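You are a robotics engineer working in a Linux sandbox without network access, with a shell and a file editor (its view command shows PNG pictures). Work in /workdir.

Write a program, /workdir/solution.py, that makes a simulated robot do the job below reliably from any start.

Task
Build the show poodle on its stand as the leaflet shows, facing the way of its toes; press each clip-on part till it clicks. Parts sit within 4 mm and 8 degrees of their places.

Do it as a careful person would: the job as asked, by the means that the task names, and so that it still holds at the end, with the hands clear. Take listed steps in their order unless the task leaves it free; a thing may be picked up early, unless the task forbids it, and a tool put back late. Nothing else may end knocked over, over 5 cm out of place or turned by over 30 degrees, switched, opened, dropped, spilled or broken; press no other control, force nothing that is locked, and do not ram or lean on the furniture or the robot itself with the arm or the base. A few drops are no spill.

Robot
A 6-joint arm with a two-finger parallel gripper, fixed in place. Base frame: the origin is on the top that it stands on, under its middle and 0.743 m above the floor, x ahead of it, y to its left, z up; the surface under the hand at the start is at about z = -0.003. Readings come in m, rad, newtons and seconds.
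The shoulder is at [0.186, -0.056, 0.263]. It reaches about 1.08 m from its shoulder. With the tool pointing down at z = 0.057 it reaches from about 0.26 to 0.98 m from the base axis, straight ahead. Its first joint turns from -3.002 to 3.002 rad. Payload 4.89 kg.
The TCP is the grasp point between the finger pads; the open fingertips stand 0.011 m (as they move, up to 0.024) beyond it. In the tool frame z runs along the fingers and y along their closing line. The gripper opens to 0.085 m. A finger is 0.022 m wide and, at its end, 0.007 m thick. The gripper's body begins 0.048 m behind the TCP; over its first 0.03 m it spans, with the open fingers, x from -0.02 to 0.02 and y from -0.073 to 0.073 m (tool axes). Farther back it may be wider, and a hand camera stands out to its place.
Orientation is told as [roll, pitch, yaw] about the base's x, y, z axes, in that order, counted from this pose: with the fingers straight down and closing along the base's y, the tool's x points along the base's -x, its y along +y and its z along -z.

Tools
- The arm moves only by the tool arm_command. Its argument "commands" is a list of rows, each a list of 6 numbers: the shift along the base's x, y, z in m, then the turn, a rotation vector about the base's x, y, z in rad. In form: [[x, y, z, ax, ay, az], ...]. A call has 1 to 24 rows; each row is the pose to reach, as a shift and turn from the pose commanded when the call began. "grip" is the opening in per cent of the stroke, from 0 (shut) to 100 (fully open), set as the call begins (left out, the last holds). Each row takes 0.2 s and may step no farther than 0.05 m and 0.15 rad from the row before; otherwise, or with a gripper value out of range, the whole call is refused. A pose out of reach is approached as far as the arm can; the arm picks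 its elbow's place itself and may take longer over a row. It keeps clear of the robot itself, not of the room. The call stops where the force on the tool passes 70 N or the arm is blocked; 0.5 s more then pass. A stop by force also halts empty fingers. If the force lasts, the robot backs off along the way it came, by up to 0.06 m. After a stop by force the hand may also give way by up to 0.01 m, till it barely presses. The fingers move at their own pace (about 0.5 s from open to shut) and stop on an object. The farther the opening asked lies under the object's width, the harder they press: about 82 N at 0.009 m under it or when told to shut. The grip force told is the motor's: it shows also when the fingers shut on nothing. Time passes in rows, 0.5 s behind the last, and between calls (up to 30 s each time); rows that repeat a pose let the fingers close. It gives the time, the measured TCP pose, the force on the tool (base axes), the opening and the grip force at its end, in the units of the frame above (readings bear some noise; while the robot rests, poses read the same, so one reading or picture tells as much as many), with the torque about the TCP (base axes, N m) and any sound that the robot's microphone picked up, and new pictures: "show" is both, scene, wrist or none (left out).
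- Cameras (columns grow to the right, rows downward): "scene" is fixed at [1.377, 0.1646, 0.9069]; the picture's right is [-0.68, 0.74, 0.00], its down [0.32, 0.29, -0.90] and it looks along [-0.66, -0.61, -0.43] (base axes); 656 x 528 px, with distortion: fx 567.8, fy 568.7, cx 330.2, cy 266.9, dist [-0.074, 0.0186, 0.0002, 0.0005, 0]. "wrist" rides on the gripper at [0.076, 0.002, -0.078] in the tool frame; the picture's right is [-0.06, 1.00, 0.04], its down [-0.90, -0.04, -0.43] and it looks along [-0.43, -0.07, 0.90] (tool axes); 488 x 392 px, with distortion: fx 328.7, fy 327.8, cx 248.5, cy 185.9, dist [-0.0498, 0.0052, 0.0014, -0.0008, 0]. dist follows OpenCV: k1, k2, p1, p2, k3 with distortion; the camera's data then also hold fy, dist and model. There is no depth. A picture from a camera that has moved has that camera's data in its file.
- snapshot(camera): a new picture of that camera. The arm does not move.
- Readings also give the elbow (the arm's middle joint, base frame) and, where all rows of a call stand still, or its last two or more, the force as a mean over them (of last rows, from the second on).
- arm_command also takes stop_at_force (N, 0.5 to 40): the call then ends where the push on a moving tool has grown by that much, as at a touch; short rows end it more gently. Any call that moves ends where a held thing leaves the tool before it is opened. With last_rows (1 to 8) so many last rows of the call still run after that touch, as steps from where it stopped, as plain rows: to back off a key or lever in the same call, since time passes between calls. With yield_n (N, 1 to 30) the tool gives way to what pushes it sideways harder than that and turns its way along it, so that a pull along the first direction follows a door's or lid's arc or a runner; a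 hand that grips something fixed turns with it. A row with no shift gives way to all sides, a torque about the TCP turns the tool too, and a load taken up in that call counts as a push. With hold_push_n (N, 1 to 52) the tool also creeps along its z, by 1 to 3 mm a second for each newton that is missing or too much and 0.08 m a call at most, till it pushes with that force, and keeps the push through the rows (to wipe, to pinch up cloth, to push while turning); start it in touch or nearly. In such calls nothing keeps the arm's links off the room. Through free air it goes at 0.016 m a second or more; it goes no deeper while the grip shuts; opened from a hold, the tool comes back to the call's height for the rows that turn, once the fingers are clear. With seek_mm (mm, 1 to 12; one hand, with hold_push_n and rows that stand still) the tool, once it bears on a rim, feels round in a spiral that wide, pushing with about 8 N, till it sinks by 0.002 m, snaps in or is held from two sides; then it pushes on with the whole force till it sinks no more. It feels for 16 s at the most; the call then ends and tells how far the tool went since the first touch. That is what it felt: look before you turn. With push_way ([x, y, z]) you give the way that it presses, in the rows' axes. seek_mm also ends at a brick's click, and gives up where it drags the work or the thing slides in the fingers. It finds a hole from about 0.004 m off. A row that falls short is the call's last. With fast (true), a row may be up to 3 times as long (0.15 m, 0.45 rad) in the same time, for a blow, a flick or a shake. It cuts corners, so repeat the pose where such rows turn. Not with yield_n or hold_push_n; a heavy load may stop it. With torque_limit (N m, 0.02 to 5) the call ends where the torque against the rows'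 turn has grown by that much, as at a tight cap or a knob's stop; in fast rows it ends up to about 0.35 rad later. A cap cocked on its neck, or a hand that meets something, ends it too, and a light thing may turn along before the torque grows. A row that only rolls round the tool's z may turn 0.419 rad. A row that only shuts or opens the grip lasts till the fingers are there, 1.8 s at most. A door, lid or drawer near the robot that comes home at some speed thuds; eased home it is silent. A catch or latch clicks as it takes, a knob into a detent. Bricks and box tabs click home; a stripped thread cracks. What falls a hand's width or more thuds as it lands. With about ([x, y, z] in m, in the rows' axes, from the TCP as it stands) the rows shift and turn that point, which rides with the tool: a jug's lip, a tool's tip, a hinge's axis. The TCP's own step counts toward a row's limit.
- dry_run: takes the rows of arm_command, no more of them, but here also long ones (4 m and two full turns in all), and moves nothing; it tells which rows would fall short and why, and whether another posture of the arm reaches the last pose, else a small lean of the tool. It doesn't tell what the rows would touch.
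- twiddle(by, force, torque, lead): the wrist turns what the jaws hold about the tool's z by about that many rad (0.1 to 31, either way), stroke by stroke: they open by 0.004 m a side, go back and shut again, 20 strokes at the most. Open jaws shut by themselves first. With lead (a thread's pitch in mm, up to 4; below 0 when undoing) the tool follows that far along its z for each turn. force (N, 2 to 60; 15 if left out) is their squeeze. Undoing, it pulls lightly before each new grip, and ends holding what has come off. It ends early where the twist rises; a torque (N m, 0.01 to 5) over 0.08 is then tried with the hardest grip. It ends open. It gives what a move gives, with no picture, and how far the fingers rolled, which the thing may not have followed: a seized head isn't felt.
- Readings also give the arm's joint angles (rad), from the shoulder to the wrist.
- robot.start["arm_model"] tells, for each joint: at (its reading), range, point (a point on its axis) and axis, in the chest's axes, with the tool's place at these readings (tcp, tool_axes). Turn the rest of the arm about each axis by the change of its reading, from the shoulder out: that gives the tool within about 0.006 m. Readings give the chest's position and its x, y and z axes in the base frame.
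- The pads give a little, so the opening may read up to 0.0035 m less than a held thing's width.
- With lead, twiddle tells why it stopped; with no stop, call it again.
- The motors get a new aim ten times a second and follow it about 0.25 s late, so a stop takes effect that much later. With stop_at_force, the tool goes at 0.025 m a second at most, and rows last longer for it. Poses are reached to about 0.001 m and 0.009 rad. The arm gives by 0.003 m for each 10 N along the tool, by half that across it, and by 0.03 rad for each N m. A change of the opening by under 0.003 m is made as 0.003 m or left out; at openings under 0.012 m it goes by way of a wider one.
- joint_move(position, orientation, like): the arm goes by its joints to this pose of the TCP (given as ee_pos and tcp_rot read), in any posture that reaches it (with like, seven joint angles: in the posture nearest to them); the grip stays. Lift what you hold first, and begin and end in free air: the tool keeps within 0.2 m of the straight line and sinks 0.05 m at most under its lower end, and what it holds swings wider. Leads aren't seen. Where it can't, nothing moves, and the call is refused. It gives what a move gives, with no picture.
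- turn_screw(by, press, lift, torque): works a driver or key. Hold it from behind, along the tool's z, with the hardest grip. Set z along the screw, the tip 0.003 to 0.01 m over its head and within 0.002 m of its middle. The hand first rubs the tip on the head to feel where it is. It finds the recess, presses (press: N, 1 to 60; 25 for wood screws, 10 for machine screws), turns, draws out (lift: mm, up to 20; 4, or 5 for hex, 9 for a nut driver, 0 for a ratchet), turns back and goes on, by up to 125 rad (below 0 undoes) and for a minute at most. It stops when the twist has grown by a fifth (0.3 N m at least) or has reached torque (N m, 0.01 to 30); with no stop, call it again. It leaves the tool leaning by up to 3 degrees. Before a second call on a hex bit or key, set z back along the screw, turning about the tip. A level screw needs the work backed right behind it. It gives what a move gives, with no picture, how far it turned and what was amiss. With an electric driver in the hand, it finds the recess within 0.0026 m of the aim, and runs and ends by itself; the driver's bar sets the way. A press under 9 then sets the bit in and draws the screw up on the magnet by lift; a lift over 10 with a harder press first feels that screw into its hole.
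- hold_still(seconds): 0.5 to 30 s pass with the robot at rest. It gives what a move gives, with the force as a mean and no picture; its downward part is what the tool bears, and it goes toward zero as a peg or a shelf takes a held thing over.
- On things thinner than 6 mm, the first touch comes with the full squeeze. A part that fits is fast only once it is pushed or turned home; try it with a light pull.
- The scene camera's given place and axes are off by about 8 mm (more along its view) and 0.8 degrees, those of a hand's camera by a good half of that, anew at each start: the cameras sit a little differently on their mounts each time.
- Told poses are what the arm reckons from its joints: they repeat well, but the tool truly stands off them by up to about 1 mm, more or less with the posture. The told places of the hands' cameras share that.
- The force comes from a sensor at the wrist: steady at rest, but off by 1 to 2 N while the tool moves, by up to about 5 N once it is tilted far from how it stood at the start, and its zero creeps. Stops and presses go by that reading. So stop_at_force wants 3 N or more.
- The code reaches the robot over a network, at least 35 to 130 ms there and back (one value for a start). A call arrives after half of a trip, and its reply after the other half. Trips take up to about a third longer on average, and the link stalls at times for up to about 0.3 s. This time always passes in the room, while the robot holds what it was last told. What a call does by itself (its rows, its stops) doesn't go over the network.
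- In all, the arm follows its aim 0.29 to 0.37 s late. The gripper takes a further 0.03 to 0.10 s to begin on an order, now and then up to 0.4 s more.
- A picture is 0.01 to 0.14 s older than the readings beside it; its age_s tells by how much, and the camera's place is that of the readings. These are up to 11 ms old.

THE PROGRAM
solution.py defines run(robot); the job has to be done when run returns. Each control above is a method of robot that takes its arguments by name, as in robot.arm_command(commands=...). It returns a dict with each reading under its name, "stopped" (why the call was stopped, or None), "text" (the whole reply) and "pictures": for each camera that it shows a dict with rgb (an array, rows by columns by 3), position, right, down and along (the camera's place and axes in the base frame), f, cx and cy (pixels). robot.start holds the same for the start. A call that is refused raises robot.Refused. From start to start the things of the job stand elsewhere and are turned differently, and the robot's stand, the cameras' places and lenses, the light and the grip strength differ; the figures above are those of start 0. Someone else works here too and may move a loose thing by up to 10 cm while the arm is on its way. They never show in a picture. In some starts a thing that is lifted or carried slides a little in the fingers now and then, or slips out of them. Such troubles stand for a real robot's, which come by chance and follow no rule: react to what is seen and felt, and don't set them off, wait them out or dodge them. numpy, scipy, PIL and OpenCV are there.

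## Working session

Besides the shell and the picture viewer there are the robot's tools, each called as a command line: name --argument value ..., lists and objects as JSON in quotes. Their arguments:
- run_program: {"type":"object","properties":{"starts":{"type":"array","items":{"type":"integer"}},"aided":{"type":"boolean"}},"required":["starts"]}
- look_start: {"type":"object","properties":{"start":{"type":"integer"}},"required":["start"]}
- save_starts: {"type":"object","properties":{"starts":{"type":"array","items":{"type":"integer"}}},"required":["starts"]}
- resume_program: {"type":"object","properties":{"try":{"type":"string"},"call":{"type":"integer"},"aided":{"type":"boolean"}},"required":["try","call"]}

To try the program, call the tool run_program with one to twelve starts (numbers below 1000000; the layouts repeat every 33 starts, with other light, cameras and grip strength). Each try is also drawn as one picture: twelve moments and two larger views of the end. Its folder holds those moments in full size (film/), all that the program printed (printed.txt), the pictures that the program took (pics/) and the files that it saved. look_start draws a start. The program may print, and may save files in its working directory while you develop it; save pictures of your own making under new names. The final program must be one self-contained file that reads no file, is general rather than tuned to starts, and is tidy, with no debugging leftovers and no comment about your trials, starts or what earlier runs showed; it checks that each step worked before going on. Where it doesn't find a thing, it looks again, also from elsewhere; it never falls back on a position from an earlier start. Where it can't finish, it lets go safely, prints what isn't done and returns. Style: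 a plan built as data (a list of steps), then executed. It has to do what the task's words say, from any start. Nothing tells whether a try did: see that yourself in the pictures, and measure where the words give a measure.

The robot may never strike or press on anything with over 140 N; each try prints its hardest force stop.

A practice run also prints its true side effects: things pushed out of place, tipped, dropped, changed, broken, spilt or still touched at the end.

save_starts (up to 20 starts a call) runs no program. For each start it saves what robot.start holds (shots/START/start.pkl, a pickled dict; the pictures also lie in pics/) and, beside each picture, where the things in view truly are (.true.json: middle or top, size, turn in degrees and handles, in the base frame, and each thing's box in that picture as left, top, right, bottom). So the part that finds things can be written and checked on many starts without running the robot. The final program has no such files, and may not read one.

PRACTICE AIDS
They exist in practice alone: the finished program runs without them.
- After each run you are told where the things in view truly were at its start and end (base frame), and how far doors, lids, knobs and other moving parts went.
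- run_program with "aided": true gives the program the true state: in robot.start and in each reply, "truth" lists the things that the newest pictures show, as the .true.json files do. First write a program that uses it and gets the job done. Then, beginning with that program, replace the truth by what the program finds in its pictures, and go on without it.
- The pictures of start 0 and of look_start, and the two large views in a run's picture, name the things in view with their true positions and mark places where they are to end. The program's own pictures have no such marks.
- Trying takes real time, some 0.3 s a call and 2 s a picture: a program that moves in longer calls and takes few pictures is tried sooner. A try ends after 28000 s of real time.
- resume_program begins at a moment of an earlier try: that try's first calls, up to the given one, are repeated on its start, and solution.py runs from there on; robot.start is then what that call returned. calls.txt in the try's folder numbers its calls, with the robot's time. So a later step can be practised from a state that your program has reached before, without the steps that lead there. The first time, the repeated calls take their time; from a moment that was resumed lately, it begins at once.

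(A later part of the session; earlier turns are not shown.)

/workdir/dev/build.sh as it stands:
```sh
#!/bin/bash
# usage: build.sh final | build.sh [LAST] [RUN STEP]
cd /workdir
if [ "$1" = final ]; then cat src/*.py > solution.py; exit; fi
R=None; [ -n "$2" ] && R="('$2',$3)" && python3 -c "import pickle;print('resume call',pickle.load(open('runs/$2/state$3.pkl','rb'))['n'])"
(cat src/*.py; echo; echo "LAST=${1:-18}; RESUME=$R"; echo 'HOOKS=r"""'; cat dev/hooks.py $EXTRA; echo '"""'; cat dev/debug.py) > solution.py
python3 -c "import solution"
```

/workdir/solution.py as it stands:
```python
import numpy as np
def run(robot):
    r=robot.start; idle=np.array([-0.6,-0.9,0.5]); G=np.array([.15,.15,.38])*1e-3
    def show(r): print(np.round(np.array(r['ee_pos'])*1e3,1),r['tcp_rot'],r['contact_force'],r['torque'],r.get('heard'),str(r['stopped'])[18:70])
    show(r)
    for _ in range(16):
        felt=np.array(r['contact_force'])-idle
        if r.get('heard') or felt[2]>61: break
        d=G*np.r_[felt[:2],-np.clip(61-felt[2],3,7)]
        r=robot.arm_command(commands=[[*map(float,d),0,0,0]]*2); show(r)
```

```bash
kill -- -$(cat /tmp/bash_jobs.1000/77af2f7fd121/pid); cd /workdir; dev/build.sh; cat dev/digest.sh; cat src/44_room.py
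```

```text
#!/bin/bash
# usage: digest.sh RUNPREFIX
for d in $(ls -d /workdir/runs/$1_start* | sort -V); do
python3 - $d <<'P'
import sys,re
T=open(sys.argv[1]+'/trace.txt').read().split('\n'); k='s'; ev=[]; F=0
for l in T:
    if l.startswith('STEP'): k=l.split()[1]
    m=re.search(r' F \[(.*?)\]',l)
    if m: F=max(F,sum(float(x)**2 for x in m[1].split(','))**.5)
    if 'leant' in l: ev.append(f'{k}:LEANT '+l.split()[0]+l[l.index("{'the") if "{'the" in l else -60:][:60])
    for w in ('TROUBLE','SEARCH','OVERSH',' shove',' press_on',' straighten','GONE','NOT SEEN','Traceback'):
        if w in l: ev.append(f'{k}:'+l.strip().replace('TROUBLE ','')[:48])
print(sys.argv[1].split('/')[-1],'Fmax %.0f'%F,T[-2][4:],'|','; '.join(ev)[:900])
P
done
class Room:
    """What is known of the bench and the things on it."""

    def __init__(self):
        self.forget()

    def forget(self):
        self.bench, self.scale = 0.0, 1.0
        self.mats, self.leaflet = [], None
        self.built, self.loose, self.missing = [], [], []
        self.pegs = np.zeros((0, 3))

    @property
    def things(self):
        return self.built + self.loose

    @property
    def head(self):
        """The built head and what rides on it; it can swivel on the neck."""
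        return [thing for thing in self.built if thing.kind in (HEAD, EAR, TOPKNOT)]

    def besides(self, thing):
        return [other for other in self.things if other is not thing]

    def seat(self, step):
        """Where the step's part belongs."""
        carrier = next(thing for thing in self.built if thing.kind is step.carrier)
        return Pose(carrier.world(np.array(step.seat) * MM), carrier.pose.R)

    def lose(self, thing):
        """Notes that a loose part is not where it was thought to be."""
        self.loose.remove(thing)
        self.missing.append(thing)

    def on_mat(self, points, margin):
        found = np.zeros(np.shape(points)[:-1], bool)
        for mat in self.mats:
            found |= mat.beyond(points) < margin
        return found

    def floor(self, points):
        height = Mat.FELT * self.on_mat(points, Mat.RIM_WIDTH)
        if self.built:
            plate = STAND.pieces[0].points.max(0)
            on_plate = np.all(np.abs(self.built[0].local(points)[..., :2]) < plate[:2], -1)
            height = np.where(on_plate, plate[2] * self.scale, height)
        return self.bench + height

    def obstacles(self, without=None):
        solid = [thing.cloud for thing in self.things + [self.leaflet] if thing not in (None, without)]
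        solid += [self.pegs + 2 * MM * heading(angle) + share * Mat.PEG * EZ
                  for angle in np.arange(4) * np.pi / 2 for share in (0.5, 1)]
        return Obstacles(np.vstack([BASE_PLATE.cloud] + [mat.rim for mat in self.mats] + solid), self.floor)

    def outside(self, points, stretch=0.0):
        """How far the points lie outside the part of the bench that the mats span, with `stretch` added at its ends."""
        corners = [mat.pose(np.c_[mat.half * [(1, 1), (1, -1), (-1, 1), (-1, -1)], np.zeros(4)])
                   + stretch * unit(mat.pose.p - other.pose.p) for mat, other in itertools.permutations(self.mats)]
        hull = ConvexHull(np.vstack(corners)[:, :2]).equations
        return (points[..., :2] @ hull[:, :2].T + hull[:, 2]).max(-1)

    def handicap(self, points, base):
        """How awkward places are for the arm: beside tall things, or very near or far."""
        solid = self.obstacles().points
        elbowroom = cKDTree(solid[solid[:, 2] > self.bench + 0.07, :2]).query(points[..., :2], distance_upper_bound=0.14)[0]
        reach = length((points - base)[..., :2])
        return 0.2 * np.maximum(0.14 - elbowroom, 0) + 0.3 * np.maximum(np.abs(reach - 0.58) - 0.17, 0)

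    def escapes(self, thing, base):
        """Level shifts that bring a hemmed-in thing into the open, the best first."""
        tree, found = self.obstacles(thing).tree, []
        for angle in np.arange(36) * np.pi / 18:
            shifts = np.arange(0, 0.13, 0.004)[:, None] * heading(angle)
            places = thing.centre + shifts
            space, outside = np.minimum(tree.query(places)[0], thing.kind.radius + 0.015), self.outside(places)
            passable = (np.minimum.accumulate(space) > 0.7 * space[0]) & (outside < max(outside[0], -0.03) + 0.01)
            score = space - self.handicap(places, base) - 0.06 * length(shifts)
            gain = passable * (score - score[0])
            found.append((gain.max(), shifts[gain.argmax()]))
        return [shift for gain, shift in best_first(found) if gain > 2 * MM]

    def free_places(self, thing, near, base):
        """For a thing that rests at the origin: its poses at each clear spot within easy reach, the best spot first."""
        chart = Chart(np.mean([mat.pose.p for mat in self.mats], 0), 0.62, 5 * MM)
        points, solid = chart.points(self.floor(chart.points(0.0))), self.obstacles().points
        space = cKDTree(solid[solid[:, 2] > self.bench, :2]).query(chart.xy, distance_upper_bound=0.05)[0]
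        outside = self.outside(points, 0.12 if thing.kind.jaws else 0)
        space = np.where((outside < 0.04) & (length(chart.xy - base[:2]) > 0.2), np.minimum(space, 0.05), 0)
        turned = [thing.at(Pose(R=turn(yaw * EZ)) @ thing.pose) for yaw in np.arange(16) * np.pi / 8]
        spares = np.array([cv2.erode(space, chart.shadow(one)) for one in turned])
        score = ((spares.mean(0) + spares.max(0)) / 2 + 1.5 * (points[..., 2] - self.bench) - 0.04 * length(points - near)
                 - self.handicap(points, base))
        score[(outside > -0.025) | (spares.max(0) < 0.008)] = -1
        return [[one.pose.shifted(points[cell]) for one, spare in zip(turned, spares) if spare[cell] >= 0.008]
                for cell in chart.peaks(score, 0.03, -0.5, 8)]


class Obstacles:
    """Measures how far the arm and what it carries stay from a cloud of points and the floor."""

    MARGINS = MM * np.array([1, 1.5, 3, 4, 5, 7, 7, 8])
    CORNERS = np.array(list(itertools.product((0, 1), repeat=3)))

    def __init__(self, points, floor):
        self.points, self.floor = np.vstack([(0, 0, -9), points[points[:, 2].argsort()]]), floor
        self.tree, self.heights, self.squares = cKDTree(self.points), self.points[:, 2].copy(), length(self.points) ** 2

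    @classmethod
    def to_points(cls, tool, gap, points):
        local = tool.R.T @ points.T - (tool.p @ tool.R)[:, None]
        local[1] = np.abs(local[1])
        return min(np.maximum(low - local, local - high).max(0).min(initial=1) - margin
                   for (low, high), margin in zip(hand_boxes(gap)[..., None], cls.MARGINS))

    @classmethod
    def above(cls, tool, gap, floor):
        """The hand's spare height over a floor, for the pads and for the rest."""
        corners = hand_boxes(gap)[:, cls.CORNERS, np.arange(3)]
        corners = tool(np.concatenate([corners, corners * [1, -1, 1]], 1))
        heights = (corners[..., 2] - floor(corners)).min(1)
        return heights[0] - 0.3 * MM, (heights - cls.MARGINS)[1:].min()

    def to_hand(self, tool, gap):
        middle = tool((0.02, 0, -0.06))
        near = self.squares - self.points @ (2 * middle) < 0.14 ** 2 - middle @ middle
        return self.to_points(tool, gap, self.points.compress(near, 0))

    def to_links(self, links):
        spare = []
        for link in links:
            lowest = min(link[0][2], link[1][2]) - link[2]
            spare += [to_link(self.points[np.searchsorted(self.heights, lowest - 0.03):], link), lowest - 0.025]
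        return min(spare) - 6 * MM

    def to_load(self, thing):
        points = thing.world(thing.kind.cloud[::3])
        return min(self.tree.query(points, distance_upper_bound=0.04)[0].min(), (points[:, 2] - self.floor(points)).min())
```

```bash
cd /workdir; dev/build.sh 8; cat dev/debug.py; cat dev/hooks.py | head -90
```

```text
# ======== development wrapper (not part of the final program) ========
import pickle, time, sys, traceback, os
np.set_printoptions(precision=1, suppress=True, linewidth=200)
cv2.setNumThreads(1)
class Spy:
    def __init__(s, robot, start=None, n=0):
        s.r, s.start, s.Refused, s.n, s.truth, s.pics, s.t = robot, start or robot.start, robot.Refused, n, robot.start.get('truth') or [], [], 0
        s.f = open('trace.txt', 'w')
    def log(s, *a): print(*a, file=s.f, flush=True)
    def __getattr__(s, name):
        def call(**k):
            if s.n > 2100: raise KeyboardInterrupt('too many calls')
            r = getattr(s.r, name)(**k); s.n += 1
            if r.get('truth'): s.truth = r['truth']
            if name == 'snapshot':
                a = getattr(B[0], 'arm', None) if B else None
                s.pics.append(dict(n=s.n, cam=k['camera'], pic=r['pictures'][k['camera']], truth=r.get('truth'), reading={x: y for x, y in (a.reading if a else s.start).items() if x != 'pictures'}, who=[f.name for f in traceback.extract_stack()[-7:-1]]))
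                s.log(f'  #{s.n} pic', s.pics[-1]['who'][-2])
            elif name == 'dry_run':
                if 'would fall short' in r: s.log(f'  #{s.n} dry', r['text'][:130])
            else:
                s.t = r['t']
                extra = {x: y for x, y in r.items() if x not in ('text', 't', 'ee_pos', 'tcp_rot', 'contact_force', 'torque', 'finger_gap', 'grasp_force', 'joint angles', 'elbow', 'chest position', 'chest axes', 'truth', 'pictures') and not x.startswith(('stops so far', 'joints allow', 'stopped in', 'mean force')) and y is not None}
                if 'changed by as much' in str(extra.get('stopped')): extra['stopped'] = extra['stopped'][11:17] + 'force'
                s.log(f'  #{s.n} t{r["t"]:.0f}', len(k.get('commands', [])), np.array(k['commands'][-1][:3]) * 1e3 if 'commands' in k else name, {x: round(y, 1) if isinstance(y, float) else y for x, y in k.items() if x != 'commands'} or '', '->', np.array(r['ee_pos']) * 1e3, 'F', r['contact_force'], 'gap %.1f/%.0f' % (r['finger_gap'] * 1e3, r['grasp_force']), extra or '')
            return r
        return call
B = []; FITS = []
def dump(t): return (t.kind.name, t.pose.p, t.pose.R, t.scale)
def terr(t):
    c = [u for u in B[0].arm.robot.truth if t.kind.name.replace('pompom', 'pompon').replace('tail', 'poodle tail') in u['name']]
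    if not c: return ''
    u = min(c, key=lambda u: length(t.centre - u['centre']))
    return f'err {(t.centre - u["centre"]) * 1e3} truetilt {u["tilt"]}'
def tilt(t): return np.degrees(angle_between(t.axis, EZ))
def note(tag, t):
    a = B[0].arm; FITS.append((a.robot.n, tag, dump(t), [dump(o) for o in a.room.things if o is not t], a.camera.correction.p, a.camera.correction.R))
def wrap(cls, name, before=None, after=None):
    if not hasattr(cls, name): return
    f = getattr(cls, name)
    def g(self, *a, **k):
        c = before(self, *a, **k) if before else None
        r = f(self, *a, **k)
        if after: after(self, c, r, *a, **k)
        return r
    setattr(cls, name, g)
def L(*a): B[0].arm.robot.log(*a)
exec(HOOKS)
def save_state(b, k):
    r = b.room
    pickle.dump(dict(n=b.arm.robot.n, start={x: y for x, y in b.arm.robot.start.items()}, bench=r.bench, scale=r.scale, pegs=r.pegs, mats=[(m.pose.p, m.pose.R, m.half) for m in r.mats], leaf=(r.leaflet.kind.points, r.leaflet.pose.p, r.leaflet.pose.R),
                     built=[dump(t) for t in r.built], loose=[dump(t) for t in r.loose], cam=(b.arm.camera.correction.p, b.arm.camera.correction.R, b.arm.camera.white), mount=(b.arm.mount.p, b.arm.mount.R), reading={x: y for x, y in b.arm.reading.items() if x != 'pictures'}), open(f'state{k}.pkl', 'wb'))
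KINDS = {k.name: k for k in list(globals().values()) if isinstance(k, Kind)}
def undump(d): return Thing(KINDS[d[0]], Pose(d[1], turn(rotvec_of(d[2]))), d[3])
def load_state(b, s):
    r = b.room; r.bench, r.scale, r.pegs = s['bench'], s['scale'], s['pegs'] if RESUME[0] > '013' else s['pegs'][:80:8] - [.002, 0, .006]
    for p, R, h in s['mats']:
        m = Mat.__new__(Mat); m.pose, m.half = Pose(p, R), h; r.mats.append(m)
    r.leaflet = Thing(Kind('leaflet', [Piece(s['leaf'][0] / MM, 'steel')]), Pose(*s['leaf'][1:]))
    r.built, r.loose = [undump(d) for d in s['built']], [undump(d) for d in s['loose']]
    b.arm.camera.correction, b.arm.camera.white = Pose(*s['cam'][:2]), s['cam'][2]
real_run = run
def run(robot):
    s = pickle.load(open(f'/workdir/runs/{RESUME[0]}/state{RESUME[1]}.pkl', 'rb')) if RESUME else None
    spy = Spy(robot, {**s['start'], **{x: y for x, y in s['reading'].items()}} if s else None, s['n'] if s else 0)
    wrap(Builder, '__init__', lambda self, r: B.append(self))
    first = RESUME[1] if RESUME else 0
    all_steps = list(PLAN)
    _sv = Lookout.survey
    Lookout.survey = (lambda self, w: load_state(B[0], s)) if s else (lambda self, w: _sv(self, [x.kind for x in all_steps]))
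    def pre(self, step):
        k = all_steps.index(step); save_state(self, k); L(f'STEP {k} {step.kind.name} call {spy.n} t {spy.t:.0f} cpu {time.process_time():.0f}')
    wrap(Builder, 'carry_out', pre)
    _co = Builder.carry_out
    Builder.carry_out = lambda self, step: _co(self, step) if first <= PLAN.index(step) < LAST else None
    if s: Builder.make_room = lambda self, steps: None
    if LAST < 18: Builder.inspect = lambda self: ['cut short']
    wrap(Builder, 'inspect', lambda self: (save_state(self, 18), L(f'STEP 18 inspect call {spy.n}')), lambda self, c, r: [L('   f', t.kind.name, self.room.built[0].local(t.pose.p) * 1e3, 'tilt %.1f' % tilt(t), terr(t)) for t in self.room.built])
    def bark(*a): raise KeyboardInterrupt('cpu watchdog')
    try:
        import signal; signal.signal(signal.SIGVTALRM, bark); signal.setitimer(signal.ITIMER_VIRTUAL, 1100)
    except Exception as e: L('no watchdog', e)
    try:
        real_run(spy)
    except BaseException:
        L(traceback.format_exc()); print(traceback.format_exc()[-500:])
    finally:
        try: save_state(B[0], 'end')
        except Exception: L(traceback.format_exc())
        L(f'END call {spy.n} t {spy.t:.0f} cpu {time.process_time():.0f}')
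        pickle.dump((spy.pics, FITS), open('log.pkl', 'wb'))
def _survey(self, c, r, w):
    a = self.arm; st = self.room.built[0]
    L('SURVEY scale %.4f bench %.1f' % (self.room.scale, self.room.bench * 1e3), 'corr', a.camera.correction.p * 1e3, np.degrees(rotvec_of(a.camera.correction.R)).round(2).tolist(), len(self.room.loose), 'parts', len(self.room.pegs), 'pegs')
    for t in self.room.things: L('   s', t.kind.name, t.centre * 1e3, 'tilt %.0f' % tilt(t), terr(t)); note('survey', t)
wrap(Lookout, 'survey', None, _survey)
def _measure(self, c, r, t):
    L(' measure', t.kind.name, t.centre * 1e3, 'moved', (t.centre - c) * 1e3, 'tilt %.0f' % tilt(t), terr(t), 'like %.2f views %d' % (likeness(t, r, self.room.things), len(r)) if r else 'GONE'); note('measure', t)
wrap(Lookout, 'measure', lambda self, t: t.centre, _measure)
def _load(self, c, r, v, *a, **k):
    t = self.arm.load
    L(' load d', (t.centre - c.centre) * 1e3, 'base d', (t.pose.p - c.pose.p) * 1e3, 'rot', np.degrees(rotvec_of(t.pose.R @ c.pose.R.T)), 'slant %.1f' % np.degrees(angle_between(t.axis, -EZ)), 'agree %.2f' % agreement(self.arm.held, [v]), terr(self.arm.held)); note('load', self.arm.held)
wrap(Lookout, 'measure_load', lambda self, v, *a, **k: self.arm.load.at(self.arm.load.pose), _load)
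def _model(self, c, r, v, o=()):
    t = self.room.built[0]
    L(' model d', (t.pose.p - c.p) * 1e3, 'yaw %.2f' % np.degrees(rotvec_of(t.pose.R @ c.R.T))[2], 'agree %.2f' % agreement(Group(self.room.built), v, o), r, terr(t), *(("headyaw %.1f" % np.degrees(bearing(self.room.head[0].pose.R[:, 0])), [u["yaw"] for u in self.arm.robot.truth if "head" in u["name"]]) if self.room.head else ())); note('model', t)
wrap(Lookout, 'measure_model', lambda self, *a: self.room.built[0].pose, _model)
def _seated(self, c, r, t, step):
    P = [self.room.seat(step)]
    L(' seated', t.kind.name, 'd', (t.pose.p - P[0].p) * 1e3, 'rot', np.degrees(rotvec_of(t.pose.R @ P[0].R.T)), terr(t), '' if r else 'NOT SEEN'); note('seated', t)
wrap(Lookout, 'measure_seated', None, _seated)
wrap(Builder, 'close_on', lambda self, t, g, goal: L(' grasp w%.1f o%.1f m%.1f tilt%.0f slant%.0f' % (g.width * 1e3, g.opening * 1e3, g.merit, np.degrees(angle_between(g.tool.R[:, 2], -EZ)), np.degrees(angle_between(g.tool.R[:, 2], -t.axis))), g.stages), lambda self, c, r, *a: L('  gap %.1f/%.0f' % (self.arm.gap * 1e3, self.arm.reading['grasp_force']), r))
_g = grasps
def grasps(t, arm, *a):
    t0 = time.process_time(); r = _g(t, arm, *a)
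    if len(r) < 10: L(' GRASPS', len(r))
    return r
for _n in ('set_down', 'fit', 'let_go', 'recover', 'thread', 'press_on', 'straighten_head', 'shove'): wrap(Builder, _n, lambda self, *a, _n=_n, **k: L(' ' + _n))
wrap(Lookout, 'measure_leaflet', lambda self: self.room.leaflet, lambda self, c, r: L(' SEARCH leaflet', c.local(self.room.leaflet.pose.p) * 1e3, np.degrees(rotvec_of(self.room.leaflet.pose.R @ c.pose.R.T)), self.room.leaflet.kind.points.max(0) * 1e3))
wrap(Lookout, 'search', lambda self, *a: L(' SEARCH', a[0].name, a[1][0] * 1e3, len(a[1])))
wrap(Builder, 'overshadowed', None, lambda self, c, r, s: L(' OVERSHADOWED', r.kind.name) if r else None)
wrap(Builder, 'tool_for', None, lambda self, c, r, s: L(' home', r.p * 1e3))
_ti = Trouble.__init__
def _tr(self, *a): Exception.__init__(self, *a); L(' TROUBLE', *a)
Trouble.__init__ = _tr
wrap(Builder, 'in_the_way', None, lambda self, c, r, t: L(' OVERSH in the way:', r.kind.name) if r else None)
```

run_program --starts '[3050,3017,14,1004]' --aided true

```text
start 3050: the program ran to its end; ended at 1138 s after 596 calls; force stops 0; side effects: none; picture: runs/065_start3050/film.png
truly, at the start (base frame, m): poodle stand middle [0.462, -0.512, 0.035], turned -2.0 degrees; ankle cuff middle [0.545, -0.834, 0.016], turned -33.0 degrees; ankle cuff middle [0.472, -0.848, 0.016], turned -179.0 degrees; ankle cuff middle [0.406, -0.849, 0.016], turned -180.0 degrees; ankle cuff middle [0.326, -0.845, 0.016], turned -42.0 degrees; poodle body middle [0.481, -0.7, 0.064], turned 12.0 degrees; poodle neck middle [0.411, -0.256, 0.023], turned 4.0 degrees; mane ring middle [0.619, -0.248, 0.013], turned -59.0 degrees; model collar middle [0.618, -0.315, 0.007], turned -167.0 degrees; foreleg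 middle [0.267, -0.764, 0.003], turned -32.0 degrees; foreleg middle [0.282, -0.912, 0.003], turned -16.0 degrees; hind leg middle [0.245, -0.91, 0.007], turned 163.0 degrees; hind leg middle [0.266, -0.838, 0.007], turned 138.0 degrees; poodle head middle [0.499, -0.305, 0.028], turned 124.0 degrees; poodle ear middle [0.328, -0.21, 0.005], turned 54.0 degrees; poodle ear middle [0.424, -0.297, 0.021], turned -157.0 degrees
truly, at the end (base frame, m): poodle stand middle [0.462, -0.512, 0.035], turned -2.0 degrees; ankle cuff middle [0.519, -0.533, 0.041], turned 123.0 degrees; ankle cuff middle [0.521, -0.495, 0.041], turned 164.0 degrees; ankle cuff middle [0.403, -0.529, 0.041], turned -172.0 degrees; ankle cuff middle [0.405, -0.491, 0.041], turned 7.0 degrees; poodle body middle [0.481, -0.701, 0.064], turned 12.0 degrees; poodle neck middle [0.412, -0.257, 0.023], turned 4.0 degrees; mane ring middle [0.619, -0.249, 0.013], turned -59.0 degrees; model collar middle [0.619, -0.315, 0.007], turned -167.0 degrees; foreleg middle [0.521, -0.495, 0.095], turned 152.0 degrees; foreleg middle [0.519, -0.533, 0.095], turned 35.0 degrees; hind leg middle [0.403, -0.529, 0.095], turned 31.0 degrees; hind leg middle [0.405, -0.491, 0.095], turned -153.0 degrees; poodle head middle [0.5, -0.306, 0.028], turned 124.0 degrees; poodle ear middle [0.328, -0.21, 0.005], turned 54.0 degrees; poodle ear middle [0.425, -0.298, 0.021], turned -157.0 degrees
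Not done: cut short

start 3017: the program ran to its end; ended at 1138 s after 645 calls; force stops 0; side effects: none; picture: runs/065_start3017/film.png
truly, at the start (base frame, m): poodle stand middle [0.462, -0.512, 0.035], turned -2.0 degrees; ankle cuff middle [0.545, -0.834, 0.016], turned -33.0 degrees; ankle cuff middle [0.472, -0.848, 0.016], turned -179.0 degrees; ankle cuff middle [0.406, -0.849, 0.016], turned -180.0 degrees; ankle cuff middle [0.326, -0.845, 0.016], turned -42.0 degrees; poodle body middle [0.481, -0.701, 0.064], turned 12.0 degrees; poodle neck middle [0.411, -0.256, 0.023], turned 4.0 degrees; mane ring middle [0.619, -0.248, 0.013], turned -59.0 degrees; model collar middle [0.618, -0.315, 0.007], turned -167.0 degrees; foreleg middle [0.292, -0.808, 0.032], turned 130.0 degrees; foreleg middle [0.284, -0.908, 0.003], turned -12.0 degrees; hind leg middle [0.247, -0.903, 0.007], turned 143.0 degrees; hind leg middle [0.265, -0.841, 0.007], turned 128.0 degrees; poodle head middle [0.501, -0.307, 0.028], turned 128.0 degrees; poodle ear middle [0.328, -0.211, 0.005], turned 54.0 degrees; poodle ear middle [0.424, -0.297, 0.021], turned -157.0 degrees
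truly, at the end (base frame, m): poodle stand middle [0.462, -0.512, 0.035], turned -2.0 degrees; ankle cuff middle [0.52, -0.532, 0.041], turned 70.0 degrees; ankle cuff middle [0.521, -0.495, 0.041], turned -135.0 degrees; ankle cuff middle [0.403, -0.528, 0.041], turned 174.0 degrees; ankle cuff middle [0.405, -0.491, 0.041], turned 10.0 degrees; poodle body middle [0.481, -0.701, 0.064], turned 12.0 degrees; poodle neck middle [0.411, -0.256, 0.023], turned 4.0 degrees; mane ring middle [0.619, -0.248, 0.013], turned -59.0 degrees; model collar middle [0.618, -0.315, 0.007], turned -167.0 degrees; foreleg middle [0.521, -0.495, 0.095], turned 146.0 degrees; foreleg middle [0.519, -0.533, 0.095], turned 101.0 degrees; hind leg middle [0.403, -0.529, 0.095], turned -5.0 degrees; hind leg middle [0.405, -0.491, 0.095], turned -124.0 degrees; poodle head middle [0.501, -0.309, 0.028], turned 130.0 degrees; poodle ear middle [0.328, -0.211, 0.005], turned 54.0 degrees; poodle ear middle [0.424, -0.297, 0.021], turned -157.0 degrees
Not done: cut short

start 14: the program ran to its end; ended at 1057 s after 564 calls; force stops 0; side effects: none; picture: runs/065_start14/film.png
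truly, at the start (base frame, m): poodle stand middle [0.462, -0.512, 0.035], turned -2.0 degrees; ankle cuff middle [0.545, -0.834, 0.016], turned -33.0 degrees; ankle cuff middle [0.472, -0.848, 0.016], turned -179.0 degrees; ankle cuff middle [0.406, -0.849, 0.016], turned -180.0 degrees; ankle cuff middle [0.326, -0.845, 0.016], turned -42.0 degrees; poodle body middle [0.481, -0.701, 0.064], turned 12.0 degrees; poodle neck middle [0.411, -0.256, 0.023], turned 4.0 degrees; mane ring middle [0.619, -0.248, 0.013], turned -59.0 degrees; model collar middle [0.618, -0.315, 0.007], turned -167.0 degrees; foreleg middle [0.292, -0.805, 0.032], turned 129.0 degrees; foreleg middle [0.284, -0.908, 0.003], turned -12.0 degrees; hind leg middle [0.242, -0.913, 0.007], turned 166.0 degrees; hind leg middle [0.27, -0.846, 0.007], turned 160.0 degrees; poodle head middle [0.501, -0.307, 0.028], turned 128.0 degrees; poodle ear middle [0.328, -0.211, 0.005], turned 54.0 degrees; poodle ear middle [0.424, -0.297, 0.021], turned -157.0 degrees
truly, at the end (base frame, m): poodle stand middle [0.462, -0.512, 0.035], turned -2.0 degrees; ankle cuff middle [0.519, -0.533, 0.041], turned 90.0 degrees; ankle cuff middle [0.521, -0.495, 0.041], turned 178.0 degrees; ankle cuff middle [0.403, -0.528, 0.041], turned -116.0 degrees; ankle cuff middle [0.405, -0.49, 0.041], turned 24.0 degrees; poodle body middle [0.481, -0.701, 0.064], turned 12.0 degrees; poodle neck middle [0.411, -0.256, 0.023], turned 4.0 degrees; mane ring middle [0.619, -0.248, 0.013], turned -59.0 degrees; model collar middle [0.618, -0.315, 0.007], turned -167.0 degrees; foreleg middle [0.521, -0.495, 0.095], turned 123.0 degrees; foreleg middle [0.519, -0.533, 0.095], turned 82.0 degrees; hind leg middle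 [0.403, -0.528, 0.095], turned 45.0 degrees; hind leg middle [0.405, -0.49, 0.095], turned -54.0 degrees; poodle head middle [0.487, -0.334, 0.028], turned 131.0 degrees; poodle ear middle [0.328, -0.211, 0.005], turned 54.0 degrees; poodle ear middle [0.424, -0.297, 0.021], turned -157.0 degrees
Not done: cut short

start 1004: the program ran to its end; ended at 1111 s after 610 calls; force stops 0; side effects: none; picture: runs/065_start1004/film.png
truly, at the start (base frame, m): poodle stand middle [0.462, -0.512, 0.035], turned -2.0 degrees; ankle cuff middle [0.545, -0.834, 0.016], turned -33.0 degrees; ankle cuff middle [0.472, -0.848, 0.016], turned -179.0 degrees; ankle cuff middle [0.406, -0.849, 0.016], turned -180.0 degrees; ankle cuff middle [0.326, -0.845, 0.016], turned -42.0 degrees; poodle body middle [0.481, -0.7, 0.064], turned 11.0 degrees; poodle neck middle [0.411, -0.256, 0.023], turned 4.0 degrees; mane ring middle [0.619, -0.248, 0.013], turned -59.0 degrees; model collar middle [0.618, -0.315, 0.007], turned -167.0 degrees; foreleg middle [0.292, -0.808, 0.032], turned 130.0 degrees; foreleg middle [0.282, -0.91, 0.003], turned -16.0 degrees; hind leg middle [0.251, -0.904, 0.007], turned 39.0 degrees; hind leg middle [0.262, -0.841, 0.007], turned 134.0 degrees; poodle head middle [0.5, -0.306, 0.028], turned 125.0 degrees; poodle ear middle [0.328, -0.211, 0.005], turned 54.0 degrees; poodle ear middle [0.424, -0.297, 0.021], turned -157.0 degrees
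truly, at the end (base frame, m): poodle stand middle [0.46, -0.512, 0.035], turned -3.0 degrees; ankle cuff middle [0.517, -0.533, 0.041], turned 113.0 degrees; ankle cuff middle [0.519, -0.496, 0.041], turned 141.0 degrees; ankle cuff middle [0.401, -0.527, 0.041], turned -156.0 degrees; ankle cuff middle [0.403, -0.49, 0.041], turned 18.0 degrees; poodle body middle [0.481, -0.7, 0.064], turned 11.0 degrees; poodle neck middle [0.411, -0.256, 0.023], turned 4.0 degrees; mane ring middle [0.619, -0.248, 0.013], turned -59.0 degrees; model collar middle [0.618, -0.315, 0.007], turned -167.0 degrees; foreleg middle [0.519, -0.496, 0.095], turned 105.0 degrees; foreleg middle [0.517, -0.534, 0.095], turned 121.0 degrees; hind leg middle [0.401, -0.527, 0.095], turned 121.0 degrees; hind leg middle [0.403, -0.489, 0.095], turned -117.0 degrees; poodle head middle [0.5, -0.306, 0.028], turned 125.0 degrees; poodle ear middle [0.328, -0.211, 0.005], turned 54.0 degrees; poodle ear middle [0.424, -0.297, 0.021], turned -157.0 degrees
Not done: cut short
```

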